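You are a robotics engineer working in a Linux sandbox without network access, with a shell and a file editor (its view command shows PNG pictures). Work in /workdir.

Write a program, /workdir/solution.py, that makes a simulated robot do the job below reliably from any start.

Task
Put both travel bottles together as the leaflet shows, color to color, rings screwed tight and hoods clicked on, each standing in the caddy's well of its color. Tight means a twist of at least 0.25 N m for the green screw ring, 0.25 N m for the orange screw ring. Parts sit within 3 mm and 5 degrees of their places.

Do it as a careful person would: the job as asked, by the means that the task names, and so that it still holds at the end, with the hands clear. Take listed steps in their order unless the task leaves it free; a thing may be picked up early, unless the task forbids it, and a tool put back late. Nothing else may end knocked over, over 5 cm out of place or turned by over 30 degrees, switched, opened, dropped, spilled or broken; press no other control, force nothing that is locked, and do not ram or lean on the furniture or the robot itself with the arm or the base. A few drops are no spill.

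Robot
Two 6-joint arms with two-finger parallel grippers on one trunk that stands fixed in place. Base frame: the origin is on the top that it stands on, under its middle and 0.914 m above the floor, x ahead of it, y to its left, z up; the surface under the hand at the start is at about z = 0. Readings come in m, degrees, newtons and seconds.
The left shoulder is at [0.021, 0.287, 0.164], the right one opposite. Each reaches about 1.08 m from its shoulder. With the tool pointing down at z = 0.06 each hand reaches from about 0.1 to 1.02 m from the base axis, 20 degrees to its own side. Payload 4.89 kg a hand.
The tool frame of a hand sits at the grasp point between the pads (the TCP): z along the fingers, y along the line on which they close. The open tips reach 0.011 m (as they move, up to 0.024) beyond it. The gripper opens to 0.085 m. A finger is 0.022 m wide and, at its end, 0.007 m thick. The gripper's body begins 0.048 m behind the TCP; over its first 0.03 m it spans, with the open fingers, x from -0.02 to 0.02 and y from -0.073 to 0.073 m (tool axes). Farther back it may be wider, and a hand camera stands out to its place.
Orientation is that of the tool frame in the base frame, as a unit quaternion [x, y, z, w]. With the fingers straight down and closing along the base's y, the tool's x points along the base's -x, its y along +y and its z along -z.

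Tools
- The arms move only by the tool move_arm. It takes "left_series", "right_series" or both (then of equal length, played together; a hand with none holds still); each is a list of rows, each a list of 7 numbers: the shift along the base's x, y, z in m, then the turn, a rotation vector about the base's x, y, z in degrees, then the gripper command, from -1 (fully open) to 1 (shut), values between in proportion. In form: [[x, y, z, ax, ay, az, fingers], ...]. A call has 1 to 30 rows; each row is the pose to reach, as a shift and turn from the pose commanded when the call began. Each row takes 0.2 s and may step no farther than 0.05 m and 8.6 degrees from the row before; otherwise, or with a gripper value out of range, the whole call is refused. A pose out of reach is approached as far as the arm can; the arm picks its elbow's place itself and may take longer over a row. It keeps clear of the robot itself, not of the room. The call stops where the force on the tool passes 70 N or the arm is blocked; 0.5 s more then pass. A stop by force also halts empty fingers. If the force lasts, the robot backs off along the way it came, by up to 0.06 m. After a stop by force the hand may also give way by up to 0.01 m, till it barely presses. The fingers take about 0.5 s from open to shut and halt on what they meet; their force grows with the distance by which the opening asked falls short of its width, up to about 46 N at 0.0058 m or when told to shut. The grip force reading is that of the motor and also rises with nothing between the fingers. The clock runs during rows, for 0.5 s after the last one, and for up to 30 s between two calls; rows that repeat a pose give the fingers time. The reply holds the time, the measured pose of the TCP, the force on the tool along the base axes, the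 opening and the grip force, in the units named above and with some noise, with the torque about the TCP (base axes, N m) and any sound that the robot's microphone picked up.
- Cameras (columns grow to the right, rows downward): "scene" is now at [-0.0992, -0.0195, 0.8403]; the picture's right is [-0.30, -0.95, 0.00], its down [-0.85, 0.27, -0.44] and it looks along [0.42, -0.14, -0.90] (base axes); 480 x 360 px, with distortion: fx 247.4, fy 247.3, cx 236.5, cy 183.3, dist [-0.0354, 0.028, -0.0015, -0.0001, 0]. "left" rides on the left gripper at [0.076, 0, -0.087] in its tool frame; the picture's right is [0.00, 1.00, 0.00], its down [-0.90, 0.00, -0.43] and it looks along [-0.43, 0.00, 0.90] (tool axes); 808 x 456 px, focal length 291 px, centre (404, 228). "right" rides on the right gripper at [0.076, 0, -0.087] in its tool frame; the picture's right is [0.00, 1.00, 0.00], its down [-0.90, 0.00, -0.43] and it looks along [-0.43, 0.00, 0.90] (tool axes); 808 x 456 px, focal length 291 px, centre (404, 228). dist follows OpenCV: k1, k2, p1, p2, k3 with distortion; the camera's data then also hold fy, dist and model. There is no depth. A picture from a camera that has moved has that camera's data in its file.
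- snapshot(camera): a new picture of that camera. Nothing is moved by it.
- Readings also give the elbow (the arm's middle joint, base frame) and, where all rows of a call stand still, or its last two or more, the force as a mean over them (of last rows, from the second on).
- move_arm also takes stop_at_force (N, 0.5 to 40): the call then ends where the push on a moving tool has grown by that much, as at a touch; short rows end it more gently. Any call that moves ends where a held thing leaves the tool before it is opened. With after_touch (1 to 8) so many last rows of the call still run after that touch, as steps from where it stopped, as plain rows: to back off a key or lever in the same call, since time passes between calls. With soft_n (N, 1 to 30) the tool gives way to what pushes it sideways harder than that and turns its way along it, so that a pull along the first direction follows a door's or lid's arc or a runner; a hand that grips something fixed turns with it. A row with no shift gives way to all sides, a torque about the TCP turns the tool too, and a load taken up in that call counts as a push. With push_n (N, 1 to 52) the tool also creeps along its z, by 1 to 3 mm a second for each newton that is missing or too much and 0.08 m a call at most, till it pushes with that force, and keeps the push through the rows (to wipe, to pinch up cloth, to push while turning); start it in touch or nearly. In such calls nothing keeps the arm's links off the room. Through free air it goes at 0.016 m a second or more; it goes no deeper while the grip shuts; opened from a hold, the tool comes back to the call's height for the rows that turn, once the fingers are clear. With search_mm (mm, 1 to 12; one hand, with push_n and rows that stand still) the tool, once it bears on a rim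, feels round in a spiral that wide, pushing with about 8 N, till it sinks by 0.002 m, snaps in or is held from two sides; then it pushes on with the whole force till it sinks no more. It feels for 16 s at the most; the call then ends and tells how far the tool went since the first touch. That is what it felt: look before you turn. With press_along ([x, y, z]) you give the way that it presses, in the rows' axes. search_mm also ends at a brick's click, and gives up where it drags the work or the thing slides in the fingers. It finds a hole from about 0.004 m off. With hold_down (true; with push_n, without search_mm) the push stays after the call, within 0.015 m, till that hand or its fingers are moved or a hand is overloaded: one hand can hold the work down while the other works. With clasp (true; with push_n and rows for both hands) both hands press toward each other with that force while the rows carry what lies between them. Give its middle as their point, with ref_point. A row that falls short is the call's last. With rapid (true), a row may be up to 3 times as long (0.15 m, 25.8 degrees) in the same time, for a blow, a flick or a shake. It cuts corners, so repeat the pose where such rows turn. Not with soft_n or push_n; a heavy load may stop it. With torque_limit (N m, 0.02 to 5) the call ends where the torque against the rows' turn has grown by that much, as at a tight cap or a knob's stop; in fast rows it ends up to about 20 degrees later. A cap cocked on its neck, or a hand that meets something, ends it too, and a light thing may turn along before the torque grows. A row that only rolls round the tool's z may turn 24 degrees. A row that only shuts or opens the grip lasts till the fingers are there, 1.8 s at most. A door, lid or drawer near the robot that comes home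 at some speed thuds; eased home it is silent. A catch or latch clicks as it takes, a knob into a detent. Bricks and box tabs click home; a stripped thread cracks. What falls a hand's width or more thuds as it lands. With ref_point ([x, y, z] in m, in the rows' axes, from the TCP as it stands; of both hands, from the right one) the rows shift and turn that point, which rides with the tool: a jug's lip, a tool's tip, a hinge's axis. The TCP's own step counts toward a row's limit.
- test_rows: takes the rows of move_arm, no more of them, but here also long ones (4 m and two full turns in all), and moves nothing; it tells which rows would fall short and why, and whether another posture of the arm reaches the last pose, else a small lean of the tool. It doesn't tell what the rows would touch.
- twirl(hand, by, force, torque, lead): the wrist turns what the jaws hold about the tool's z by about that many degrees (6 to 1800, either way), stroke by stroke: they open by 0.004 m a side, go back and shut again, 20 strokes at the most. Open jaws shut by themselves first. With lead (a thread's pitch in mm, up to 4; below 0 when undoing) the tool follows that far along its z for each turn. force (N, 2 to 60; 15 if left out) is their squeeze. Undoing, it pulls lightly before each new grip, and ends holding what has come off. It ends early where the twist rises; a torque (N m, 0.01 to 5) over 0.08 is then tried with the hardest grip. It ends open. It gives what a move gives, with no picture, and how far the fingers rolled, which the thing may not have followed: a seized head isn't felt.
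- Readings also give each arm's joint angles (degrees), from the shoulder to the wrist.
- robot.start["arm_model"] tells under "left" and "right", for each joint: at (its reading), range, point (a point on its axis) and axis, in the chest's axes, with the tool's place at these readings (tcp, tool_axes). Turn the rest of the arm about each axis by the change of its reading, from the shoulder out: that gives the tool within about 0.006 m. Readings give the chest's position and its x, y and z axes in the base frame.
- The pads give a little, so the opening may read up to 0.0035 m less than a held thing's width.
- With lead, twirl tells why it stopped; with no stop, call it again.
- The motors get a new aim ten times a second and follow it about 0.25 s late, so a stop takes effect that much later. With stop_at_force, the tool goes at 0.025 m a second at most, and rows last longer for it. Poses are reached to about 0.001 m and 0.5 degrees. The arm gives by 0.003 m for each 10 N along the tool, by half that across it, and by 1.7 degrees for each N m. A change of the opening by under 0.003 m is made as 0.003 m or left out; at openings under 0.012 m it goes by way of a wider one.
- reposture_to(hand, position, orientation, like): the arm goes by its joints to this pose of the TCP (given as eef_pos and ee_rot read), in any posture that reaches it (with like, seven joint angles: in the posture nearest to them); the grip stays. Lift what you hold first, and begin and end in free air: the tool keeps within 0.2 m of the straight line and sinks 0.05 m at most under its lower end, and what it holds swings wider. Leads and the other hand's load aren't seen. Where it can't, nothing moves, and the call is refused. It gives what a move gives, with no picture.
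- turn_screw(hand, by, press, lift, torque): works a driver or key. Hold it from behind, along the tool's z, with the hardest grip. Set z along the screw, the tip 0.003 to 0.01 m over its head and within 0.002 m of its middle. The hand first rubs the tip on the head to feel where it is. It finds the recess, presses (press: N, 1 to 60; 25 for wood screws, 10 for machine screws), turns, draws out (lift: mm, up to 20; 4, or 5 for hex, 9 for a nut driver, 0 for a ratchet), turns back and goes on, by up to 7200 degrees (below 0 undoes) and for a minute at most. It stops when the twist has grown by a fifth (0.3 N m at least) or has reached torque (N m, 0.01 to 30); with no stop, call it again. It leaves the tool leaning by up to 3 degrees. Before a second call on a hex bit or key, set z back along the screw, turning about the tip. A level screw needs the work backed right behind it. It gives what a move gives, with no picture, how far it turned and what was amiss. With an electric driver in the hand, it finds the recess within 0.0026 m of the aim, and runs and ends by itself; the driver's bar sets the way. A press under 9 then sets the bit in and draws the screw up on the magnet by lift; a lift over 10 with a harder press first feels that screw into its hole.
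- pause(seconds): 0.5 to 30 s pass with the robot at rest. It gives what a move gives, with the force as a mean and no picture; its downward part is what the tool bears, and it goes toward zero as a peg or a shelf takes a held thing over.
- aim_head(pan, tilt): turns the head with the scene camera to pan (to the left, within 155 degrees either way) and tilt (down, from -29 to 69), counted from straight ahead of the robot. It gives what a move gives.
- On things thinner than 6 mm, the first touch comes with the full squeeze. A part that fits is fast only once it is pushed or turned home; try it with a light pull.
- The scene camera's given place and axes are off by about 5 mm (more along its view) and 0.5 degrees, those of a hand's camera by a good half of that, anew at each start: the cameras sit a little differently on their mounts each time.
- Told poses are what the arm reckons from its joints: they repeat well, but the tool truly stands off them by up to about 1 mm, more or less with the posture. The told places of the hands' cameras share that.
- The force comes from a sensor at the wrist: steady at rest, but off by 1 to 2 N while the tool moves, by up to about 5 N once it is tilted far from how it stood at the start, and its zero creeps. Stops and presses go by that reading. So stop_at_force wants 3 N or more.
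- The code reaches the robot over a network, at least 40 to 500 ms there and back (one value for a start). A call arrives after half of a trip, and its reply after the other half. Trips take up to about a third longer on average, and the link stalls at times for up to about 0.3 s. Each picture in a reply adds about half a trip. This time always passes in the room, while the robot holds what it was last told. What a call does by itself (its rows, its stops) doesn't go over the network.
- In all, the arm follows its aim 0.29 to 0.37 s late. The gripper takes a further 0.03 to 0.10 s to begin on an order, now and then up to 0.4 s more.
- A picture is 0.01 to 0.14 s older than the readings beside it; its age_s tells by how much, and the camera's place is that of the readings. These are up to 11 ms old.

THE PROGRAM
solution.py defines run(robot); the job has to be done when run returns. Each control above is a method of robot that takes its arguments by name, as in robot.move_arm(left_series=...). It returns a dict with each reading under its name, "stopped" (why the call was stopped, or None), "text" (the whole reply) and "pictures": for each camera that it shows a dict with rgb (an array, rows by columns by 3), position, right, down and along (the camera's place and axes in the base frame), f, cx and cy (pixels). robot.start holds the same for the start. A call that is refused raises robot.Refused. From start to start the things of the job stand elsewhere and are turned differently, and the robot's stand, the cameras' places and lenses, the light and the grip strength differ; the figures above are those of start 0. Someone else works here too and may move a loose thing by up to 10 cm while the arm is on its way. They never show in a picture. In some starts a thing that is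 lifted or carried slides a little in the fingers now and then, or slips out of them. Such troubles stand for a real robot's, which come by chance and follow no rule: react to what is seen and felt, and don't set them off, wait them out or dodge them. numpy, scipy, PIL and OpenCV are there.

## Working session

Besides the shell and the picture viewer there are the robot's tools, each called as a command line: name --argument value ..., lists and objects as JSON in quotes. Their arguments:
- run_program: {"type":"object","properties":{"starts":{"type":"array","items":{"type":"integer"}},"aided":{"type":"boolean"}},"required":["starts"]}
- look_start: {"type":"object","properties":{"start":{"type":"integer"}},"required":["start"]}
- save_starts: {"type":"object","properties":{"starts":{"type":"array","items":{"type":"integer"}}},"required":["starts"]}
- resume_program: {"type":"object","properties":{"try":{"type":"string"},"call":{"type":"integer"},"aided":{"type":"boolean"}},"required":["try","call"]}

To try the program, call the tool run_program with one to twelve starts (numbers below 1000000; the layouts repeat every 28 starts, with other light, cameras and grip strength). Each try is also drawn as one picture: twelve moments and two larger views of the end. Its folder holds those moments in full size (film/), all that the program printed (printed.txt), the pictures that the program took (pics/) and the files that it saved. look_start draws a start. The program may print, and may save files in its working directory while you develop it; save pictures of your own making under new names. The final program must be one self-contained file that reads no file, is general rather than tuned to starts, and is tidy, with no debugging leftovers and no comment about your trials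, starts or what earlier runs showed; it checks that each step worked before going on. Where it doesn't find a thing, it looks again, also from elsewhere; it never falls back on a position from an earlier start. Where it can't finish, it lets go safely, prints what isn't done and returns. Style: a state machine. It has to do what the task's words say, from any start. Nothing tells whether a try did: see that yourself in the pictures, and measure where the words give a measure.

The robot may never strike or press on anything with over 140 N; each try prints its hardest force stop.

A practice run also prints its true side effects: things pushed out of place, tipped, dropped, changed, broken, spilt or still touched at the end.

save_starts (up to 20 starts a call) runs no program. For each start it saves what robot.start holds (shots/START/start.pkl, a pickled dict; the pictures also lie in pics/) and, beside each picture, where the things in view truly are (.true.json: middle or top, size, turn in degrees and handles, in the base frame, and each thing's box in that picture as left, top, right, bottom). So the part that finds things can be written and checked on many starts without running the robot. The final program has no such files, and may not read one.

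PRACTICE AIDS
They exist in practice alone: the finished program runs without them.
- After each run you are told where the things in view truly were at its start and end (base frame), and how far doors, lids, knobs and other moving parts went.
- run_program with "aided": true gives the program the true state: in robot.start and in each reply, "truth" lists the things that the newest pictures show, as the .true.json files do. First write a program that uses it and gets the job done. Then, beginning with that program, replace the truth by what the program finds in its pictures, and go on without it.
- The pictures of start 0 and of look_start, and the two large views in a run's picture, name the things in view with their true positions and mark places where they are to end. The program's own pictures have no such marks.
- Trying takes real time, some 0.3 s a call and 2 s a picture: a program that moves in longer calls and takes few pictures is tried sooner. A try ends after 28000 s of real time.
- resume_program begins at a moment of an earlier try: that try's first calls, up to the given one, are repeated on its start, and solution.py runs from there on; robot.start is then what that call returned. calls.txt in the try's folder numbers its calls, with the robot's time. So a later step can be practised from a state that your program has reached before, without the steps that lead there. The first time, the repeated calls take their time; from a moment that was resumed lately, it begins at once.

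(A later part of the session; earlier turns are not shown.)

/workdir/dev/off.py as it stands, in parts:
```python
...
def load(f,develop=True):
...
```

run_program --starts '[104,105,106,107,108,109,110,111,112,113,114,115]'

```text
start 104: the program ran to its end; ended at 619 s after 355 calls; force stops 0; side effects: none; picture: runs/035_start104/film.png
truly, at the start (base frame, m): bottle caddy middle [0.242, 0.016, 0.019], turned -11.0 degrees; green travel bottle middle [0.503, 0.024, 0.053], turned -25.0 degrees; bottle vent middle [0.369, -0.331, 0.036], turned 14.0 degrees; bottle teat middle [0.405, -0.005, 0.02], turned -107.0 degrees; orange travel bottle middle [0.086, 0.091, 0.053], turned 77.0 degrees; bottle vent middle [0.551, -0.157, 0.036], turned 30.0 degrees; bottle teat middle [0.281, 0.362, 0.02], turned 132.0 degrees; green screw ring middle [0.268, -0.341, 0.01], turned -54.0 degrees; green bottle hood middle [0.208, -0.138, 0.028], turned -179.0 degrees; orange screw ring middle [0.27, 0.142, 0.01], turned 127.0 degrees; orange bottle hood middle [0.306, -0.146, 0.028], turned -69.0 degrees; bottle leaflet middle [0.497, 0.326, 0.133], turned -92.0 degrees; drying stand middle [0.43, -0.225, 0.034], turned -90.0 degrees; stretch wrap roll middle [0.75, -0.3, 0.075], turned 90.0 degrees; label printer cord middle [0.752, -0.118, 0.011]; scanner cradle cord middle [0.738, 0.123, 0.011]
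truly, at the end (base frame, m): bottle caddy middle [0.244, 0.015, 0.019], turned -11.0 degrees; green travel bottle middle [0.196, 0.025, 0.059], turned -14.0 degrees; bottle vent middle [0.197, 0.025, 0.089], turned 76.0 degrees; orange travel bottle middle [0.294, 0.006, 0.059], turned 50.0 degrees; bottle vent middle [0.294, 0.005, 0.089], turned 53.0 degrees; green screw ring middle [0.196, 0.025, 0.108], turned 119.0 degrees; green bottle hood middle [0.196, 0.025, 0.131], turned -171.0 degrees; orange screw ring middle [0.294, 0.006, 0.108], turned -76.0 degrees; orange bottle hood middle [0.294, 0.006, 0.131], turned -58.0 degrees; bottle leaflet middle [0.497, 0.326, 0.133], turned -92.0 degrees; pothos cutting middle [0.496, -0.736, 0.115], turned 90.0 degrees; drying stand middle [0.43, -0.225, 0.034], turned -90.0 degrees; glass plant bowl middle [0.495, -0.75, 0.063], turned 90.0 degrees
truly, parts that move: label roll cover turns from 0 (shut) to 100 (open) degrees: -0 at the start, -0 to -0 on the way, -0 at the end; wrap top drawer slides from 0 (shut) to 430 (open) mm: 0 at the start, 0 to 0 on the way, 0 at the end
Setback: the orange bottle is not where it was.
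Both bottles are put together and stand in their wells.

start 105: the program ran to its end; ended at 776 s after 410 calls; force stops 0; side effects: none; picture: runs/035_start105/film.png
truly, at the start (base frame, m): bottle caddy middle [0.231, 0.175, 0.019], turned 168.0 degrees; green travel bottle middle [0.364, -0.194, 0.053], turned -178.0 degrees; bottle vent middle [0.496, -0.015, 0.036], turned -99.0 degrees; bottle teat middle [0.423, 0.099, 0.02], turned 70.0 degrees; orange travel bottle middle [0.266, 0.552, 0.053], turned -173.0 degrees; bottle vent middle [0.31, 0.071, 0.036], turned 0.0 degrees; bottle teat middle [0.029, 0.283, 0.02], turned 153.0 degrees; green screw ring middle [0.207, 0.047, 0.01], turned -112.0 degrees; green bottle hood middle [0.099, -0.106, 0.028], turned 60.0 degrees; orange bottle hood middle [0.236, -0.166, 0.028], turned 44.0 degrees; drying stand middle [0.38, -0.075, 0.034], turned -90.0 degrees; bottle leaflet middle [0.446, 0.51, 0.133], turned -91.0 degrees; sealed water bottle middle [0.6, 0.74, 0.101], turned 90.0 degrees; label printer cord middle [0.702, 0.033, 0.011]; stretch wrap roll middle [0.7, -0.15, 0.075], turned 90.0 degrees; scanner cradle cord middle [0.688, 0.273, 0.011]
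truly, at the end (base frame, m): bottle caddy middle [0.233, 0.175, 0.019], turned 168.0 degrees; green travel bottle middle [0.282, 0.164, 0.059], turned -142.0 degrees; bottle vent middle [0.184, 0.184, 0.089], turned -112.0 degrees; orange travel bottle middle [0.184, 0.184, 0.059], turned 73.0 degrees; green bottle hood middle [0.282, 0.164, 0.131], turned 109.0 degrees; orange screw ring middle [0.184, 0.184, 0.108], turned -39.0 degrees; orange bottle hood middle [0.184, 0.184, 0.131], turned 75.0 degrees; pothos cutting middle [0.446, -0.586, 0.115], turned 90.0 degrees; bottle leaflet middle [0.446, 0.51, 0.133], turned -91.0 degrees; glass plant bowl middle [0.445, -0.6, 0.063], turned 90.0 degrees
truly, parts that move: label roll cover turns from 0 (shut) to 100 (open) degrees: -0 at the start, -0 to -0 on the way, -0 at the end; label text dial turns from -60 (shut) to 60 (open) degrees: -60 at the start, -60 to -60 on the way, -60 at the end; wrap top drawer slides from 0 (shut) to 430 (open) mm: 0 at the start, 0 to 0 on the way, 0 at the end; scan button slides from 0 (shut) to 2 (open) mm: -0 at the start, -0 to -0 on the way, -0 at the end
Setback: the grey teat does not sit in its place.
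Both bottles are put together and stand in their wells.

start 106: the program ran to its end; ended at 653 s after 336 calls; force stops 0; side effects: none; picture: runs/035_start106/film.png
truly, at the start (base frame, m): bottle caddy middle [0.296, 0.103, 0.019], turned -104.0 degrees; green travel bottle middle [0.274, -0.074, 0.053], turned -19.0 degrees; bottle vent middle [0.148, -0.048, 0.036], turned -25.0 degrees; bottle teat middle [0.526, 0.079, 0.02], turned -161.0 degrees; bottle vent middle [0.219, -0.265, 0.036], turned 126.0 degrees; bottle teat middle [0.291, 0.286, 0.02], turned -97.0 degrees; green screw ring middle [0.344, -0.181, 0.01], turned 58.0 degrees; green bottle hood middle [0.288, -0.363, 0.028], turned -108.0 degrees; orange screw ring middle [0.285, 0.427, 0.01], turned -4.0 degrees; bottle leaflet middle [0.491, 0.385, 0.133], turned -93.0 degrees; drying stand middle [0.43, -0.125, 0.034], turned -90.0 degrees; stretch wrap roll middle [0.75, -0.2, 0.075], turned 90.0 degrees; label printer cord middle [0.752, -0.018, 0.011]; scanner cradle cord middle [0.738, 0.223, 0.011]; packing tape roll middle [0.78, -0.32, 0.024], turned 90.0 degrees; label roll cover middle [0.878, -0.03, 0.111], turned to -0.0 degrees (shut 0.0, open 100.0)
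truly, at the end (base frame, m): bottle caddy middle [0.298, 0.103, 0.019], turned -104.0 degrees; green travel bottle middle [0.309, 0.151, 0.059], turned 6.0 degrees; bottle vent middle [0.309, 0.151, 0.089], turned 11.0 degrees; bottle teat middle [0.286, 0.055, 0.133], turned -154.0 degrees; orange travel bottle middle [0.286, 0.055, 0.059], turned 68.0 degrees; bottle vent middle [0.286, 0.055, 0.089], turned 161.0 degrees; green screw ring middle [0.309, 0.151, 0.108], turned -106.0 degrees; green bottle hood middle [0.309, 0.151, 0.131], turned -68.0 degrees; orange screw ring middle [0.286, 0.055, 0.108], turned 91.0 degrees; orange bottle hood middle [0.286, 0.055, 0.131], turned -46.0 degrees; bottle leaflet middle [0.491, 0.385, 0.133], turned -93.0 degrees; pothos cutting middle [0.496, -0.636, 0.115], turned 90.0 degrees; glass plant bowl middle [0.495, -0.65, 0.063], turned 90.0 degrees; sealed water bottle middle [0.65, 0.69, 0.101], turned 90.0 degrees
truly, parts that move: label roll cover turns from 0 (shut) to 100 (open) degrees: -0 at the start, -0 to -0 on the way, -0 at the end; wrap top drawer slides from 0 (shut) to 430 (open) mm: 0 at the start, 0 to 0 on the way, 0 at the end; serving drawer slides from 0 (shut) to 430 (open) mm: 0 at the start, 0 to 0 on the way, 0 at the end; wrap second drawer slides from 0 (shut) to 430 (open) mm: 0 at the start, 0 to 0 on the way, 0 at the end
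Both bottles are put together and stand in their wells.

start 107: the program ran to its end; ended at 678 s after 381 calls; force stops 0; side effects: none; picture: runs/035_start107/film.png
truly, at the start (base frame, m): bottle caddy middle [0.271, 0.014, 0.019], turned 90.0 degrees; green travel bottle middle [0.397, 0.074, 0.053], turned -108.0 degrees; bottle vent middle [0.344, -0.133, 0.036], turned 41.0 degrees; orange travel bottle middle [0.117, 0.132, 0.053], turned 79.0 degrees; bottle vent middle [0.5, -0.05, 0.036], turned 5.0 degrees; bottle teat middle [0.27, 0.164, 0.02], turned -55.0 degrees; green screw ring middle [0.549, -0.213, 0.01], turned -27.0 degrees; green bottle hood middle [0.124, -0.245, 0.028], turned -176.0 degrees; orange screw ring middle [0.264, 0.432, 0.01], turned 9.0 degrees; orange bottle hood middle [0.249, -0.231, 0.028], turned -74.0 degrees; pothos cutting middle [0.496, -0.686, 0.115], turned 90.0 degrees; packing tape roll middle [0.78, -0.37, 0.024], turned 90.0 degrees; stretch wrap roll middle [0.75, -0.25, 0.075], turned 90.0 degrees; glass plant bowl middle [0.495, -0.7, 0.063], turned 90.0 degrees; label printer plug middle [0.68, -0.06, 0.068], turned 90.0 degrees; scanner cradle cord middle [0.738, 0.173, 0.011]
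truly, at the end (base frame, m): bottle caddy middle [0.271, 0.012, 0.019], turned 90.0 degrees; green travel bottle middle [0.272, -0.037, 0.059], turned -139.0 degrees; bottle vent middle [0.272, -0.037, 0.089], turned 30.0 degrees; bottle teat middle [0.272, 0.063, 0.133], turned -66.0 degrees; orange travel bottle middle [0.272, 0.063, 0.059], turned 80.0 degrees; bottle vent middle [0.273, 0.063, 0.089], turned 23.0 degrees; bottle teat middle [0.273, -0.037, 0.133], turned -88.0 degrees; green screw ring middle [0.272, -0.037, 0.108], turned 132.0 degrees; green bottle hood middle [0.272, -0.037, 0.131], turned -166.0 degrees; orange screw ring middle [0.272, 0.063, 0.108], turned 105.0 degrees; orange bottle hood middle [0.272, 0.063, 0.131], turned -35.0 degrees; bottle leaflet middle [0.492, 0.371, 0.133], turned -88.0 degrees; pothos cutting middle [0.496, -0.686, 0.115], turned 90.0 degrees; glass plant bowl middle [0.495, -0.7, 0.063], turned 90.0 degrees
truly, parts that move: label roll cover turns from 0 (shut) to 100 (open) degrees: -0 at the start, -0 to -0 on the way, -0 at the end; scan button slides from 0 (shut) to 2 (open) mm: -0 at the start, -0 to -0 on the way, -0 at the end; wrap top drawer slides from 0 (shut) to 430 (open) mm: 0 at the start, 0 to 0 on the way, 0 at the end; serving drawer slides from 0 (shut) to 430 (open) mm: 0 at the start, 0 to 0 on the way, 0 at the end
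Setback: the green ring is not where it was.
Setback: the left hand was stopped on its way out: stopped in row 6 (left hand): the held thing left the tool; the commanded pose is now the measured one.
Both bottles are put together and stand in their wells.

start 108: the program ran to its end; ended at 712 s after 344 calls; force stops 0; side effects: none; picture: runs/035_start108/film.png
truly, at the start (base frame, m): bottle caddy middle [0.405, 0.003, 0.019], turned 179.0 degrees; green travel bottle middle [0.541, -0.152, 0.053], turned -78.0 degrees; bottle vent middle [0.243, -0.075, 0.036], turned 159.0 degrees; bottle teat middle [0.449, -0.098, 0.02], turned 114.0 degrees; orange travel bottle middle [0.272, 0.101, 0.053], turned -177.0 degrees; bottle vent middle [0.349, -0.15, 0.036], turned 147.0 degrees; bottle teat middle [0.165, 0.208, 0.02], turned 60.0 degrees; green screw ring middle [0.445, -0.373, 0.01], turned -68.0 degrees; green bottle hood middle [0.253, -0.259, 0.028], turned 173.0 degrees; orange screw ring middle [0.136, 0.121, 0.01], turned 41.0 degrees; orange bottle hood middle [0.344, -0.272, 0.028], turned 80.0 degrees; scanner cradle plug middle [0.68, 0.13, 0.068], turned 90.0 degrees; stretch wrap roll middle [0.75, -0.3, 0.075], turned 90.0 degrees; label printer plug middle [0.68, -0.11, 0.068], turned 90.0 degrees; scanner cradle cord middle [0.738, 0.123, 0.011]; bottle leaflet middle [0.461, 0.363, 0.133], turned -80.0 degrees
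truly, at the end (base frame, m): bottle caddy middle [0.405, 0.002, 0.019], turned 179.0 degrees; green travel bottle middle [0.456, 0.001, 0.059], turned -69.0 degrees; bottle vent middle [0.356, 0.003, 0.089], turned 170.0 degrees; orange travel bottle middle [0.356, 0.003, 0.059], turned 152.0 degrees; bottle vent middle [0.456, 0.001, 0.089], turned 155.0 degrees; green screw ring middle [0.456, 0.001, 0.108], turned 142.0 degrees; green bottle hood middle [0.456, 0.001, 0.131], turned -157.0 degrees; orange screw ring middle [0.356, 0.003, 0.108], turned 176.0 degrees; orange bottle hood middle [0.356, 0.003, 0.131], turned 101.0 degrees; bottle leaflet middle [0.461, 0.363, 0.133], turned -80.0 degrees; sealed water bottle middle [0.65, 0.59, 0.101], turned 90.0 degrees; pothos cutting middle [0.496, -0.736, 0.115], turned 90.0 degrees; drying stand middle [0.43, -0.225, 0.034], turned -90.0 degrees; glass plant bowl middle [0.495, -0.75, 0.063], turned 90.0 degrees
truly, parts that move: label roll cover turns from 0 (shut) to 100 (open) degrees: -0 at the start, -0 to -0 on the way, -0 at the end; scan button slides from 0 (shut) to 2 (open) mm: -0 at the start, -0 to -0 on the way, -0 at the end; serving drawer slides from 0 (shut) to 430 (open) mm: 0 at the start, 0 to 0 on the way, 0 at the end; wrap top drawer slides from 0 (shut) to 430 (open) mm: 0 at the start, 0 to 0 on the way, 0 at the end; wrap second drawer slides from 0 (shut) to 430 (open) mm: 0 at the start, 0 to 0 on the way, 0 at the end
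Both bottles are put together and stand in their wells.

start 109: the program ran to its end; ended at 611 s after 344 calls; force stops 0; side effects: none; picture: runs/035_start109/film.png
truly, at the start (base frame, m): bottle caddy middle [0.173, 0.083, 0.019], turned -169.0 degrees; green travel bottle middle [0.397, 0.1, 0.053], turned 21.0 degrees; bottle vent middle [0.164, -0.271, 0.036], turned -42.0 degrees; bottle teat middle [0.013, 0.087, 0.02], turned -90.0 degrees; orange travel bottle middle [0.256, 0.239, 0.053], turned 136.0 degrees; bottle vent middle [0.457, -0.108, 0.036], turned 133.0 degrees; bottle teat middle [0.154, 0.245, 0.02], turned -40.0 degrees; green screw ring middle [0.287, -0.032, 0.01], turned -103.0 degrees; green bottle hood middle [0.139, -0.13, 0.028], turned -85.0 degrees; orange bottle hood middle [0.072, -0.24, 0.028], turned -3.0 degrees; stretch wrap roll middle [0.7, -0.15, 0.075], turned 90.0 degrees; label printer plug middle [0.63, 0.04, 0.068], turned 90.0 degrees; packing tape roll middle [0.73, -0.27, 0.024], turned 90.0 degrees; scanner cradle cord middle [0.688, 0.273, 0.011]; label printer cord middle [0.702, 0.032, 0.011]; label roll cover middle [0.828, 0.02, 0.111], turned to -0.0 degrees (shut 0.0, open 100.0)
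truly, at the end (base frame, m): bottle caddy middle [0.175, 0.082, 0.019], turned -169.0 degrees; green travel bottle middle [0.225, 0.092, 0.059], turned 21.0 degrees; bottle vent middle [0.126, 0.073, 0.089], turned -6.0 degrees; bottle teat middle [0.225, 0.092, 0.133], turned -75.0 degrees; orange travel bottle middle [0.126, 0.073, 0.059], turned 82.0 degrees; bottle vent middle [0.225, 0.092, 0.089], turned 163.0 degrees; bottle teat middle [0.126, 0.073, 0.133], turned -74.0 degrees; green screw ring middle [0.225, 0.092, 0.108], turned 68.0 degrees; green bottle hood middle [0.225, 0.092, 0.131], turned -75.0 degrees; orange screw ring middle [0.126, 0.073, 0.108], turned -125.0 degrees; orange bottle hood middle [0.126, 0.073, 0.131], turned 47.0 degrees; pothos cutting middle [0.446, -0.586, 0.115], turned 90.0 degrees; bottle leaflet middle [0.412, 0.484, 0.133], turned -90.0 degrees; glass plant bowl middle [0.445, -0.6, 0.063], turned 90.0 degrees
truly, parts that move: label roll cover turns from 0 (shut) to 100 (open) degrees: -0 at the start, -0 to -0 on the way, -0 at the end; label text dial turns from -60 (shut) to 60 (open) degrees: -60 at the start, -60 to -60 on the way, -60 at the end; scan button slides from 0 (shut) to 2 (open) mm: -0 at the start, -0 to -0 on the way, -0 at the end; wrap top drawer slides from 0 (shut) to 430 (open) mm: 0 at the start, 0 to 0 on the way, 0 at the end
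Both bottles are put together and stand in their wells.

start 110: the program ran to its end; ended at 867 s after 425 calls; force stops 0; side effects: none; picture: runs/035_start110/film.png
truly, at the start (base frame, m): bottle caddy middle [0.312, -0.142, 0.019], turned 101.0 degrees; green travel bottle middle [0.259, 0.105, 0.053], turned -77.0 degrees; bottle vent middle [0.408, 0.073, 0.036], turned -14.0 degrees; bottle teat middle [0.271, 0.017, 0.02], turned 180.0 degrees; bottle vent middle [0.449, -0.277, 0.036], turned -78.0 degrees; bottle teat middle [0.195, 0.226, 0.02], turned 61.0 degrees; green bottle hood middle [0.16, -0.338, 0.028], turned 68.0 degrees; orange screw ring middle [0.33, 0.349, 0.01], turned 66.0 degrees; orange bottle hood middle [0.334, -0.334, 0.028], turned -76.0 degrees; stretch wrap roll middle [0.75, -0.2, 0.075], turned 90.0 degrees; packing tape roll middle [0.78, -0.32, 0.024], turned 90.0 degrees; label printer plug middle [0.68, -0.01, 0.068], turned 90.0 degrees; drying stand middle [0.43, -0.125, 0.034], turned -90.0 degrees; label roll cover middle [0.878, -0.03, 0.111], turned to -0.0 degrees (shut 0.0, open 100.0); label printer cord middle [0.752, -0.018, 0.011]; bottle leaflet middle [0.497, 0.378, 0.133], turned -93.0 degrees
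truly, at the end (base frame, m): bottle caddy middle [0.312, -0.142, 0.019], turned 101.0 degrees; green travel bottle middle [0.323, -0.19, 0.059], turned -125.0 degrees; bottle teat middle [0.323, -0.191, 0.133], turned 141.0 degrees; orange travel bottle middle [0.303, -0.092, 0.059], turned -10.0 degrees; bottle vent middle [0.323, -0.191, 0.089], turned -67.0 degrees; bottle teat middle [0.303, -0.092, 0.133], turned 32.0 degrees; green screw ring middle [0.323, -0.19, 0.108], turned 28.0 degrees; green bottle hood middle [0.323, -0.19, 0.131], turned 79.0 degrees; orange screw ring middle [0.303, -0.092, 0.108], turned 161.0 degrees; orange bottle hood middle [0.303, -0.092, 0.131], turned -26.0 degrees; bottle leaflet middle [0.497, 0.378, 0.133], turned -93.0 degrees; pothos cutting middle [0.496, -0.636, 0.115], turned 90.0 degrees; glass plant bowl middle [0.495, -0.65, 0.063], turned 90.0 degrees
truly, parts that move: label roll cover turns from 0 (shut) to 100 (open) degrees: -0 at the start, -0 to -0 on the way, -0 at the end; label text dial turns from -60 (shut) to 60 (open) degrees: -60 at the start, -60 to -60 on the way, -60 at the end
Setback: the right hand was stopped on its way out: stopped in row 6 (right hand): the held thing left the tool; the commanded pose is now the measured one.
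Both bottles are put together and stand in their wells.

start 111: the program ran to its end; ended at 664 s after 367 calls; force stops 0; side effects: none; picture: runs/035_start111/film.png
truly, at the start (base frame, m): bottle caddy middle [0.323, -0.045, 0.019], turned 143.0 degrees; bottle vent middle [0.491, -0.016, 0.036], turned -24.0 degrees; bottle teat middle [0.235, -0.421, 0.02], turned -61.0 degrees; orange travel bottle middle [0.271, 0.199, 0.053], turned -115.0 degrees; bottle teat middle [0.313, 0.282, 0.02], turned 112.0 degrees; green screw ring middle [0.566, -0.197, 0.01], turned 18.0 degrees; green bottle hood middle [0.487, -0.376, 0.028], turned -42.0 degrees; orange bottle hood middle [0.314, -0.288, 0.028], turned 167.0 degrees; drying stand middle [0.43, -0.225, 0.034], turned -90.0 degrees; bottle leaflet middle [0.498, 0.278, 0.133], turned -89.0 degrees; stretch wrap roll middle [0.75, -0.3, 0.075], turned 90.0 degrees
truly, at the end (base frame, m): bottle caddy middle [0.325, -0.045, 0.019], turned 143.0 degrees; green travel bottle middle [0.365, -0.074, 0.059], turned 1.0 degrees; bottle vent middle [0.365, -0.074, 0.089], turned -29.0 degrees; orange travel bottle middle [0.286, -0.015, 0.059], turned -131.0 degrees; bottle vent middle [0.286, -0.015, 0.089], turned 167.0 degrees; green screw ring middle [0.365, -0.074, 0.108], turned -156.0 degrees; green bottle hood middle [0.365, -0.074, 0.131], turned -1.0 degrees; orange screw ring middle [0.286, -0.015, 0.108], turned -10.0 degrees; orange bottle hood middle [0.286, -0.015, 0.131], turned -178.0 degrees; bottle leaflet middle [0.498, 0.278, 0.133], turned -89.0 degrees; pothos cutting middle [0.496, -0.736, 0.115], turned 90.0 degrees; drying stand middle [0.43, -0.225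, 0.034], turned -90.0 degrees; glass plant bowl middle [0.495, -0.75, 0.063], turned 90.0 degrees
truly, parts that move: label roll cover turns from 0 (shut) to 100 (open) degrees: -0 at the start, -0 to -0 on the way, -0 at the end; scan button slides from 0 (shut) to 2 (open) mm: -0 at the start, -0 to -0 on the way, -0 at the end
Setback: the right arm was stopped on its way: stopped in row 4 (right hand): the held thing left the tool; the commanded pose is now the measured one.
Both bottles are put together and stand in their wells.

start 112: the program ran to its end; ended at 1727 s after 831 calls; force stops 0; side effects: travel hood green on the floor; picture: runs/035_start112/film.png
truly, at the start (base frame, m): bottle caddy middle [0.267, -0.042, 0.019], turned 36.0 degrees; green travel bottle middle [0.17, -0.491, 0.053], turned -55.0 degrees; bottle vent middle [0.481, -0.125, 0.036], turned 10.0 degrees; bottle teat middle [0.36, -0.482, 0.02], turned -83.0 degrees; orange travel bottle middle [0.119, 0.106, 0.053], turned 126.0 degrees; bottle vent middle [0.575, -0.192, 0.036], turned -57.0 degrees; bottle teat middle [0.208, 0.133, 0.02], turned 170.0 degrees; green screw ring middle [0.254, -0.354, 0.01], turned 29.0 degrees; green bottle hood middle [0.068, -0.21, 0.028], turned 77.0 degrees; orange screw ring middle [0.282, 0.229, 0.01], turned 67.0 degrees; orange bottle hood middle [0.239, -0.247, 0.028], turned 81.0 degrees; bottle leaflet middle [0.498, 0.217, 0.133], turned -93.0 degrees; stretch wrap roll middle [0.75, -0.4, 0.075], turned 90.0 degrees; drying stand middle [0.43, -0.325, 0.034], turned -90.0 degrees; packing tape roll middle [0.78, -0.52, 0.024], turned 90.0 degrees; scanner cradle cord middle [0.738, 0.023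, 0.011]
truly, at the end (base frame, m): bottle caddy middle [0.268, -0.042, 0.019], turned 35.0 degrees; green travel bottle middle [0.228, -0.07, 0.059], turned 67.0 degrees; bottle vent middle [0.227, -0.07, 0.089], turned 21.0 degrees; bottle teat middle [0.31, -0.011, 0.133], turned -29.0 degrees; orange travel bottle middle [0.31, -0.012, 0.059], turned 91.0 degrees; bottle vent middle [0.31, -0.011, 0.089], turned -4.0 degrees; bottle teat middle [0.227, -0.069, 0.133], turned 142.0 degrees; green screw ring middle [0.228, -0.07, 0.108], turned -127.0 degrees; green bottle hood middle [-0.682, -1.364, -0.886], turned 163.0 degrees; orange screw ring middle [0.31, -0.012, 0.108], turned -155.0 degrees; orange bottle hood middle [0.239, -0.247, 0.028], turned 81.0 degrees; drying stand middle [0.43, -0.325, 0.034], turned -90.0 degrees; bottle leaflet middle [0.498, 0.217, 0.133], turned -93.0 degrees; stretch wrap roll middle [0.75, -0.4, 0.075], turned 90.0 degrees
truly, parts that move: label roll cover turns from 0 (shut) to 100 (open) degrees: -0 at the start, -0 to -0 on the way, -0 at the end; label text dial turns from -60 (shut) to 60 (open) degrees: -60 at the start, -60 to -60 on the way, -60 at the end; scan button slides from 0 (shut) to 2 (open) mm: -0 at the start, -0 to -0 on the way, -0 at the end
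Setback: the green bottle is not where it was.
Setback: the grey teat stopped 6 mm short of its place.
Setback: the right arm was stopped on its way: stopped in row 4 (right hand): the held thing left the tool; the commanded pose is now the measured one.
Setback: I cannot find the green hood.
Setback: I cannot find the green hood.
Setback: the green hood is not where it was.
Setback: the green hood is not where it was.
Setback: I cannot find the green hood.
Setback: the green hood is not where it was.
Setback: I cannot find the green hood.
Setback: I cannot find the green hood.
Setback: I cannot find the green hood.
Setback: the green hood is not where it was.
Setback: the green hood is not where it was.
Setback: the green hood is not where it was.
Not done for the green bottle: put in the hood.
Not done for the orange bottle: put in the hood.

start 113: the program ran to its end; ended at 647 s after 362 calls; force stops 0; side effects: none; picture: runs/035_start113/film.png
truly, at the start (base frame, m): bottle caddy middle [0.422, 0.147, 0.019], turned -142.0 degrees; bottle vent middle [0.249, 0.137, 0.036], turned 90.0 degrees; bottle teat middle [0.165, 0.156, 0.02], turned 87.0 degrees; orange travel bottle middle [0.22, 0.343, 0.053], turned 115.0 degrees; bottle vent middle [0.264, -0.069, 0.036], turned 72.0 degrees; bottle teat middle [0.206, 0.221, 0.02], turned 13.0 degrees; green bottle hood middle [0.037, -0.164, 0.028], turned -104.0 degrees; orange screw ring middle [0.261, 0.551, 0.01], turned -101.0 degrees; orange bottle hood middle [0.37, -0.278, 0.028], turned 5.0 degrees; stretch wrap roll middle [0.7, -0.15, 0.075], turned 90.0 degrees; card terminal plug middle [0.63, 0.5, 0.068], turned 90.0 degrees; label printer plug middle [0.63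, 0.04, 0.068], turned 90.0 degrees; bottle leaflet middle [0.429, 0.525, 0.133], turned -90.0 degrees; scanner cradle plug middle [0.63, 0.28, 0.068], turned 90.0 degrees; drying stand middle [0.38, -0.075, 0.034], turned -90.0 degrees; label printer cord middle [0.702, 0.032, 0.011]
truly, at the end (base frame, m): bottle caddy middle [0.425, 0.147, 0.019], turned -142.0 degrees; green travel bottle middle [0.464, 0.179, 0.059], turned -40.0 degrees; bottle vent middle [0.385, 0.117, 0.089], turned 74.0 degrees; orange travel bottle middle [0.385, 0.117, 0.059], turned 90.0 degrees; green screw ring middle [0.464, 0.179, 0.108], turned 130.0 degrees; green bottle hood middle [0.464, 0.179, 0.131], turned -125.0 degrees; orange screw ring middle [0.385, 0.117, 0.108], turned -34.0 degrees; orange bottle hood middle [0.385, 0.117, 0.131], turned 35.0 degrees; pothos cutting middle [0.446, -0.586, 0.115], turned 90.0 degrees; bottle leaflet middle [0.429, 0.525, 0.133], turned -90.0 degrees; glass plant bowl middle [0.445, -0.6, 0.063], turned 90.0 degrees
truly, parts that move: label roll cover turns from 0 (shut) to 100 (open) degrees: -0 at the start, -0 to -0 on the way, -0 at the end; label printer print button slides from 0 (shut) to 2 (open) mm: -0 at the start, -0 to -0 on the way, -0 at the end; scan button slides from 0 (shut) to 2 (open) mm: -0 at the start, -0 to -0 on the way, -0 at the end; label text dial turns from -60 (shut) to 60 (open) degrees: -60 at the start, -60 to -60 on the way, -60 at the end
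Setback: the left hand was stopped on its way out: stopped in row 6 (left hand): the held thing left the tool; the commanded pose is now the measured one.
Both bottles are put together and stand in their wells.

start 114: the program ran to its end; ended at 750 s after 383 calls; force stops 0; side effects: none; picture: runs/035_start114/film.png
truly, at the start (base frame, m): bottle caddy middle [0.498, -0.032, 0.019], turned -166.0 degrees; green travel bottle middle [0.514, -0.399, 0.053], turned 158.0 degrees; bottle vent middle [0.14, -0.242, 0.036], turned -93.0 degrees; bottle teat middle [0.276, -0.001, 0.02], turned 79.0 degrees; orange travel bottle middle [0.253, 0.089, 0.053], turned 48.0 degrees; bottle vent middle [0.315, -0.215, 0.036], turned -76.0 degrees; bottle teat middle [0.23, 0.182, 0.02], turned 151.0 degrees; green screw ring middle [0.228, -0.24, 0.01], turned 158.0 degrees; green bottle hood middle [0.29, -0.117, 0.028], turned 131.0 degrees; orange screw ring middle [0.247, 0.274, 0.01], turned 107.0 degrees; orange bottle hood middle [0.352, -0.456, 0.028], turned 88.0 degrees; scanner cradle plug middle [0.68, 0.08, 0.068], turned 90.0 degrees; stretch wrap roll middle [0.75, -0.35, 0.075], turned 90.0 degrees; packing tape roll middle [0.78, -0.47, 0.024], turned 90.0 degrees; scanner cradle cord middle [0.738, 0.073, 0.011]; bottle leaflet middle [0.412, 0.346, 0.133], turned -91.0 degrees
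truly, at the end (base frame, m): bottle caddy middle [0.5, -0.033, 0.019], turned -166.0 degrees; green travel bottle middle [0.548, -0.022, 0.059], turned -170.0 degrees; bottle vent middle [0.452, -0.044, 0.089], turned -108.0 degrees; orange travel bottle middle [0.452, -0.044, 0.059], turned 14.0 degrees; bottle vent middle [0.548, -0.022, 0.089], turned -53.0 degrees; bottle teat middle [0.452, -0.044, 0.133], turned 139.0 degrees; green screw ring middle [0.548, -0.022, 0.108], turned 13.0 degrees; green bottle hood middle [0.548, -0.022, 0.131], turned 160.0 degrees; orange screw ring middle [0.452, -0.044, 0.108], turned -105.0 degrees; orange bottle hood middle [0.452, -0.044, 0.131], turned 147.0 degrees; bottle leaflet middle [0.412, 0.346, 0.133], turned -91.0 degrees; sealed water bottle middle [0.65, 0.54, 0.101], turned 90.0 degrees; drying stand middle [0.43, -0.275, 0.034], turned -90.0 degrees; pothos cutting middle [0.496, -0.786, 0.115], turned 90.0 degrees; stretch wrap roll middle [0.75, -0.35, 0.075], turned 90.0 degrees
truly, parts that move: label roll cover turns from 0 (shut) to 100 (open) degrees: -0 at the start, -0 to -0 on the way, -0 at the end; scan button slides from 0 (shut) to 2 (open) mm: -0 at the start, -0 to -0 on the way, -0 at the end; serving drawer slides from 0 (shut) to 430 (open) mm: 0 at the start, 0 to 0 on the way, 0 at the end
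Both bottles are put together and stand in their wells.

start 115: the program ran to its end; ended at 753 s after 387 calls; force stops 0; side effects: none; picture: runs/035_start115/film.png
truly, at the start (base frame, m): bottle caddy middle [0.432, -0.031, 0.019], turned -93.0 degrees; green travel bottle middle [0.23, -0.079, 0.053], turned -149.0 degrees; bottle vent middle [0.311, -0.308, 0.036], turned 32.0 degrees; bottle teat middle [0.384, -0.365, 0.02], turned -157.0 degrees; orange travel bottle middle [0.227, 0.106, 0.053], turned 115.0 degrees; bottle vent middle [0.065, -0.069, 0.036], turned 82.0 degrees; bottle teat middle [0.3, 0.255, 0.02], turned 9.0 degrees; green bottle hood middle [0.215, -0.399, 0.028], turned 79.0 degrees; orange screw ring middle [0.328, 0.141, 0.01], turned -166.0 degrees; orange bottle hood middle [0.57, -0.315, 0.028], turned -19.0 degrees; scanner cradle cord middle [0.738, 0.123, 0.011]; bottle leaflet middle [0.484, 0.32, 0.133], turned -90.0 degrees; label printer cord middle [0.752, -0.118, 0.011]; pothos cutting middle [0.496, -0.736, 0.115], turned 90.0 degrees; stretch wrap roll middle [0.75, -0.3, 0.075], turned 90.0 degrees; drying stand middle [0.43, -0.225, 0.034], turned -90.0 degrees
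truly, at the end (base frame, m): bottle caddy middle [0.434, -0.032, 0.019], turned -93.0 degrees; green travel bottle middle [0.437, 0.017, 0.059], turned -136.0 degrees; bottle vent middle [0.433, -0.081, 0.089], turned 53.0 degrees; bottle teat middle [0.433, -0.081, 0.133], turned -134.0 degrees; orange travel bottle middle [0.433, -0.081, 0.059], turned 130.0 degrees; bottle teat middle [0.437, 0.017, 0.133], turned -21.0 degrees; green screw ring middle [0.437, 0.017, 0.108], turned -163.0 degrees; green bottle hood middle [0.437, 0.017, 0.131], turned 179.0 degrees; orange screw ring middle [0.433, -0.081, 0.108], turned -22.0 degrees; orange bottle hood middle [0.433, -0.081, 0.131], turned 11.0 degrees; bottle leaflet middle [0.484, 0.32, 0.133], turned -90.0 degrees; pothos cutting middle [0.496, -0.736, 0.115], turned 90.0 degrees; drying stand middle [0.43, -0.225, 0.034], turned -90.0 degrees; glass plant bowl middle [0.495, -0.75, 0.063], turned 90.0 degrees
truly, parts that move: label roll cover turns from 0 (shut) to 100 (open) degrees: -0 at the start, -0 to -0 on the way, -0 at the end; wrap top drawer slides from 0 (shut) to 430 (open) mm: 0 at the start, 0 to 0 on the way, 0 at the end; serving drawer slides from 0 (shut) to 430 (open) mm: 0 at the start, 0 to 0 on the way, 0 at the end; wrap second drawer slides from 0 (shut) to 430 (open) mm: 0 at the start, 0 to 0 on the way, 0 at the end
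Setback: the orange bottle stopped 5 mm short of its place.
Setback: the orange bottle stopped 10 mm short of its place.
Both bottles are put together and stand in their wells.
```

View /workdir/runs/035_start112/film.png

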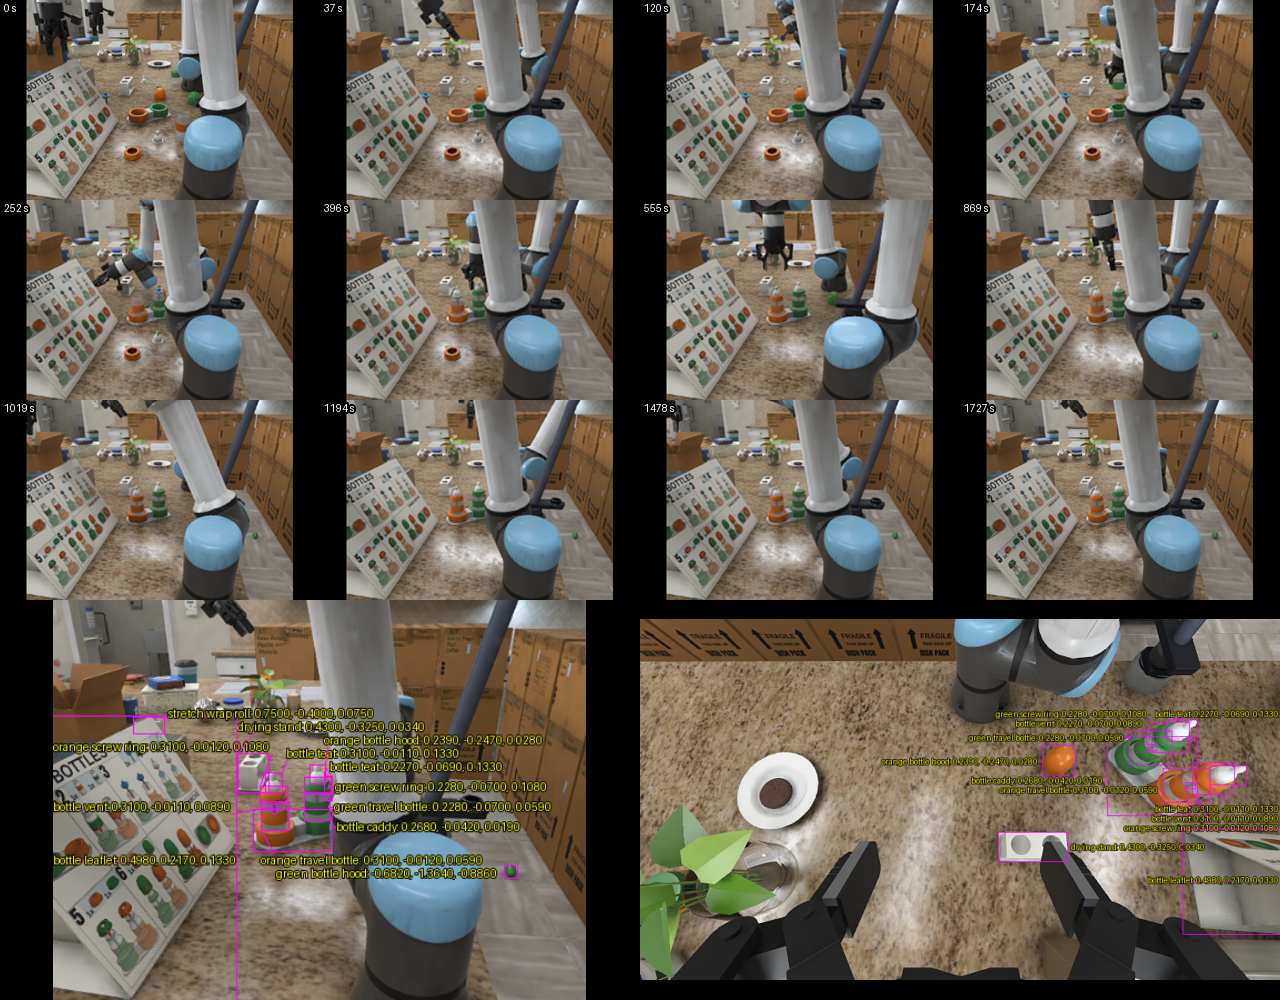

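```bash
cd /workdir && ls runs/035_start112 | head; grep -n "" runs/035_start112/calls.txt | sed -n '1,3p' | cut -c1-250; grep -n -i "left the tool\|stopped" runs/035_start112/calls.txt | cut -c1-220 | tail -30; ls runs/035_start112/pics | wc -l
```

```text
calls.txt
film
film.png
pics
printed.txt
solution.py
1:1 0.6 s snapshot
2:2 0.8 s snapshot
3:3 2.1 s move_arm
640
```

```bash
cd /workdir && awk '$2>540 && $2<680' runs/035_start112/calls.txt | tr '\n' ';' | cut -c1-2500; echo; python3 - <<'E'
import glob,json,os
fs=sorted(glob.glob('runs/035_start112/pics/*.json'))
print(open(fs[0]).read()[:500])
for f in fs[75:115]:
    d=json.load(open(f)); print(os.path.basename(f),[round(x,3) for x in d['position']],[round(x,2) for x in d['along']])
E
```

```text
283 542.8 s move_arm;284 544.1 s move_arm;285 545.1 s move_arm;286 547.2 s move_arm;287 550.1 s move_arm;288 551.5 s move_arm;289 553.5 s move_arm;290 553.7 s snapshot;291 555.4 s move_arm;292 558.8 s move_arm;293 563.8 s move_arm;294 565.9 s move_arm;295 566.0 s snapshot;296 567.1 s move_arm;297 571.4 s move_arm;298 571.5 s snapshot;299 572.6 s move_arm;300 574.0 s move_arm;301 576.1 s move_arm;302 576.2 s snapshot;303 577.9 s move_arm;304 583.0 s move_arm;305 584.8 s move_arm;306 584.9 s snapshot;307 587.7 s move_arm;308 587.9 s snapshot;309 590.6 s move_arm;310 590.8 s snapshot;311 593.7 s move_arm;312 593.8 s snapshot;313 597.2 s move_arm;314 597.3 s snapshot;315 600.6 s move_arm;316 600.8 s snapshot;317 605.2 s move_arm;318 607.0 s move_arm;319 607.1 s snapshot;320 609.7 s move_arm;321 609.8 s snapshot;322 612.5 s move_arm;323 612.7 s snapshot;324 615.3 s move_arm;325 615.5 s snapshot;326 618.8 s move_arm;327 618.9 s snapshot;328 621.5 s move_arm;329 621.6 s snapshot;330 630.6 s move_arm;331 630.8 s snapshot;332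 633.7 s move_arm;333 633.9 s snapshot;334 638.0 s move_arm;335 638.1 s snapshot;336 640.4 s move_arm;337 640.6 s snapshot;338 655.4 s move_arm;339 656.8 s move_arm;340 658.6 s move_arm;341 658.8 s snapshot;342 661.9 s move_arm;343 662.1 s snapshot;344 665.6 s move_arm;345 665.8 s snapshot;346 667.9 s move_arm;347 668.0 s snapshot;348 678.7 s move_arm;

{"position": [0.4773, 0.0941, 0.3999], "right": [-0.0006, 1.0, -0.0006], "down": [0.9029, 0.0008, 0.4298], "along": [0.4298, -0.0003, -0.9029], "f": 291.2, "cx": 404.0, "cy": 228.0, "age_s": 0.051}
282_left.json [0.234, 0.289, 0.114] [0.28, -0.33, -0.9]
286_left.json [0.233, 0.289, 0.194] [0.28, -0.33, -0.9]
291_left.json [0.294, 0.062, 0.298] [0.08, -0.42, -0.9]
297_left.json [0.295, 0.064, 0.299] [0.08, -0.42, -0.9]
299_left.json [0.252, 0.037, 0.298] [0.33, -0.27, -0.9]
329_left.json [0.298, 0.064, 0.291] [0.07, -0.43, -0.9]
335_right.json [0.17, -0.147, 0.172] [-0.55, -0.33, -0.77]
338_right.json [0.152, -0.158, 0.094] [-0.55, -0.33, -0.77]
342_right.json [0.172, -0.149, 0.169] [-0.57, -0.32, -0.76]
347_right.json [0.447, -0.441, 0.499] [-0.26, -0.03, -0.97]
349_right.json [0.599, -0.136, 0.48] [-0.08, -0.0, -1.0]
351_right.json [0.296, 0.037, 0.469] [-0.17, -0.03, -0.99]
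353_right.json [0.343, -0.224, 0.449] [0.0, -0.0, -1.0]
355_right.json [0.2, -0.138, 0.449] [0.5, -0.0, -0.86]
357_right.json [0.357, -0.284, 0.449] [0.02, -0.09, -1.0]
360_left.json [0.468, 0.448, 0.5] [-0.25, 0.03, -0.97]
362_left.json [0.594, 0.137, 0.48] [-0.08, -0.0, -1.0]
364_left.json [0.284, -0.017, 0.471] [-0.16, 0.07, -0.99]
366_left.json [0.314, 0.224, 0.45] [0.01, -0.0, -1.0]
369_left.json [0.191, 0.135, 0.45] [0.5, 0.07, -0.87]
371_left.json [0.37, 0.287, 0.45] [0.04, 0.08, -1.0]
373_left.json [0.494, 0.662, 0.49] [-0.25, 0.05, -0.97]
375_left.json [0.32, 0.64, 0.46] [0.09, -0.33, -0.94]
377_left.json [0.756, 0.363, 0.461] [-0.37, -0.2, -0.91]
379_left.json [0.759, 0.08, 0.461] [-0.26, -0.01, -0.97]
384_right.json [0.482, -0.676, 0.489] [-0.26, 0.01, -0.97]
386_right.json [0.283, -0.64, 0.46] [0.12, 0.32, -0.94]
388_right.json [0.736, -0.355, 0.459] [-0.31, 0.28, -0.91]
390_right.json [0.767, -0.062, 0.459] [-0.26, -0.01, -0.97]
394_right.json [0.491, -0.452, 0.499] [-0.24, 0.08, -0.97]
396_right.json [0.616, -0.143, 0.48] [-0.08, -0.02, -1.0]
399_right.json [0.291, 0.045, 0.47] [-0.13, -0.11, -0.99]
401_right.json [0.317, -0.246, 0.449] [0.0, 0.0, -1.0]
403_right.json [0.2, -0.154, 0.449] [0.5, 0.03, -0.86]
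405_right.json [0.33, -0.281, 0.45] [0.02, -0.09, -1.0]
408_left.json [0.436, 0.431, 0.5] [-0.26, 0.02, -0.97]
410_left.json [0.6, 0.117, 0.48] [-0.09, -0.01, -1.0]
412_left.json [0.306, -0.008, 0.471] [-0.17, 0.03, -0.98]
414_left.json [0.343, 0.232, 0.45] [0.0, -0.0, -1.0]
416_left.json [0.216, 0.173, 0.45] [0.5, 0.0, -0.86]
```

```bash
cd /workdir && cat tmp/t59.py tmp/t74.py dev/st.py dev/view.py; grep -n "Setback\|DROP\|PUSH\|NUDGE" runs/034_start98/log.txt | cut -c1-170 | tail -40; ls runs/034_start98/s*.pkl | tr '\n' ' ' | sed 's#runs/034_start98/##g'
```

```text
import sys; sys.path.insert(0,'/workdir/dev')
from st import *
for a in sys.argv[1:]:
    run,n=a.split(':'); f='/workdir/runs/%s/s%03d.pkl'%(run,int(n))
    job=state(f); s=a; t0=time.time()
    for k in range(5):
      try:
        r=job.choose(); t=job.transfer
        if r.__name__=='nudge': p=job.push; print(s,'d%d'%job.planner.daring,'PUSH',p.thing,p.thing.centre.round(2),'tilt %.0f'%p.thing.tilt,(1000*p.shift[:2]).round(),'cost %.1f'%p.cost,'%.0fs'%(time.time()-t0),flush=True)
        elif r.__name__=='approach': print(s,'d%d'%job.planner.daring,t.thing,t.thing.centre.round(2),'tilt %.0f'%t.thing.tilt,'F'*t.grip.flipped,'lean %.0f'%degrees_between(-t.pick.pose[:3,2],t.thing.pose[:3,2]),'to',[int(round(degrees_between(x[:3,2],UP))) for x in t.spots],'cost %.1f'%t.cost,'%.0fs'%(time.time()-t0),flush=True)
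        else: print(s,r.__name__)
        break
      except Trouble as e: err=e
    else: print(s,'DEAD',err,[(str(t),t.centre.round(2).tolist(),int(t.tilt)) for t in job.cramped],flush=True)
import sys; sys.path.insert(0,'/workdir/dev')
from st import *
for a in sys.argv[1:]:
    run,n,xy=a.split(':'); job=state('/workdir/runs/%s/s%03d.pkl'%(run,int(n))); sc=job.scene; pl=job.planner
    x=np.array(list(map(float,xy.split(','))))
    th=min([t for t in sc.loose() if t.pose is not None],key=lambda t:np.linalg.norm(t.centre[:2]-x))
    for t in sc.loose():
        if t is not th and t.shape is th.shape and np.linalg.norm(t.centre-th.centre)<0.03: t.pose=None
    print(a,th,th.tilt.round())
    for pl.daring in (0,2):
        t0=time.time(); p=pl.best_push(th)
        print('  d',pl.daring,p and (p.hand,p.park[0],(1000*p.shift).round(),'tool %.0f'%degrees_between(-p.start.pose[:3,2],UP),(1000*p.start.pose[:3,3]).round(),p.start.pose[:3,1].round(1),'cost %.1f dock %.1f'%(p.cost,p.start.cost)),'%.0fs'%(time.time()-t0),flush=True)
"""A saved state as a Job."""
from surv import *
def state(f):
    d=pickle.load(open(f,'rb')); r=dict(d['reading']); job=Job(Fake(r)); sc=job.scene
    for h,(m,g) in d['cams'].items(): sc.cameras[h].mount,sc.cameras[h].gain=m,g
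    for t,p in zip(sc.things,d['poses']): t.pose=p
    sc.stacks={c:[sc.things[i] for i in st] for c,st in d['stacks'].items()}; job.fastened={sc.things[i] for i in d['fastened']}
    sc.fill(d['distance']<0); job.hand=d['hand']; job.surveyed=True; job.body.asked=d['asked']
    return job
def pictures(run,first,last):
    pics=[]; cams=loadp(run,last)[0].d['cams']; cams={h:Camera(*cams[h]) for h in HANDS}
    for n in range(first,last+1):
        d=pickle.load(open('/workdir/runs/%s/p%03d.pkl'%(run,n),'rb'))
        p=Picture(d['hand'],d['pic'],Body(Fake(d['reading'])),cams[d['hand']]).develop(); p.truth=d['truth']; p.reading=d['reading']; p.state=d['state']; pics.append(p)
    T=list({(t['name'],round(t['centre'][0]*25),round(t['centre'][1]*25)):t for p in pics for t in p.truth or [] if 'centre' in t and 'size' in t}.values())
    return pics,cams,T
import sys; sys.path.insert(0,'/workdir/dev')
from off import *
def loadp(run,n):
    d=pickle.load(open((glob.glob('/workdir/runs/%s/p%03d.pkl'%(run,n))+glob.glob('/workdir/runs/%s*/p%03d.pkl'%(run,n)))[0],'rb'))
    cam=Camera(*d['cams'][d['hand']]); p=Picture(d['hand'],d['pic'],Body(Fake(d['reading'])),cam).develop(); p.truth=d['truth']; p.d=d
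    sc=Scene.__new__(Scene); sc.things=things()
    for t,q in zip(sc.things,d['poses']): t.pose=q
    sc.held=None if d['held'] is None else sc.things[d['held']]
    sc.stacks={c:[sc.things[i] for i in st] for c,st in d['stacks'].items()}
    return p,sc
def drawn(p,sc,lines=True):
    im=np.clip(p.rgb*p.camera.gain*1.15,0,255).astype(np.uint8).copy()
    for th in sc.known() if lines else []:
        v=Silhouette(p,th,th.pose,[])
        if hasattr(v,'mask'):
            for _,px in v.solids+v.holes: cv2.polylines(im,[(px*16).astype(np.int32)],True,(255,0,255),1,cv2.LINE_AA,4)
    cv2.putText(im,p.d['state'],(40,18),0,0.6,(255,255,0),2)
    return im
if __name__=='__main__':
    ims=[]
    for a in sys.argv[2:]:
        p,sc=loadp(sys.argv[1],abs(int(a))); ims.append(drawn(p,sc,int(a)>0))
    mont(ims,min(2,len(ims)),1 if len(ims)<7 else 0.8)
173:DROP blue vent 406.6 -92.8 238.1
233:NUDGE #190 real 518
283:NUDGE #247 real 662
303:NUDGE #265 real 716
367:NUDGE #333 real 871
488:DROP grey teat 363.7 -124.0 199.6
s051.pkl s070.pkl s089.pkl s108.pkl s135.pkl s177.pkl s190.pkl s209.pkl s247.pkl s265.pkl s282.pkl s333.pkl s353.pkl s383.pkl s404.pkl s460.pkl s480.pkl s492.pkl s532.pkl s545.pkl s557.pkl s599.pkl s610.pkl s622.pkl s660.pkl s672.pkl s684.pkl s724.pkl s737.pkl 
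```

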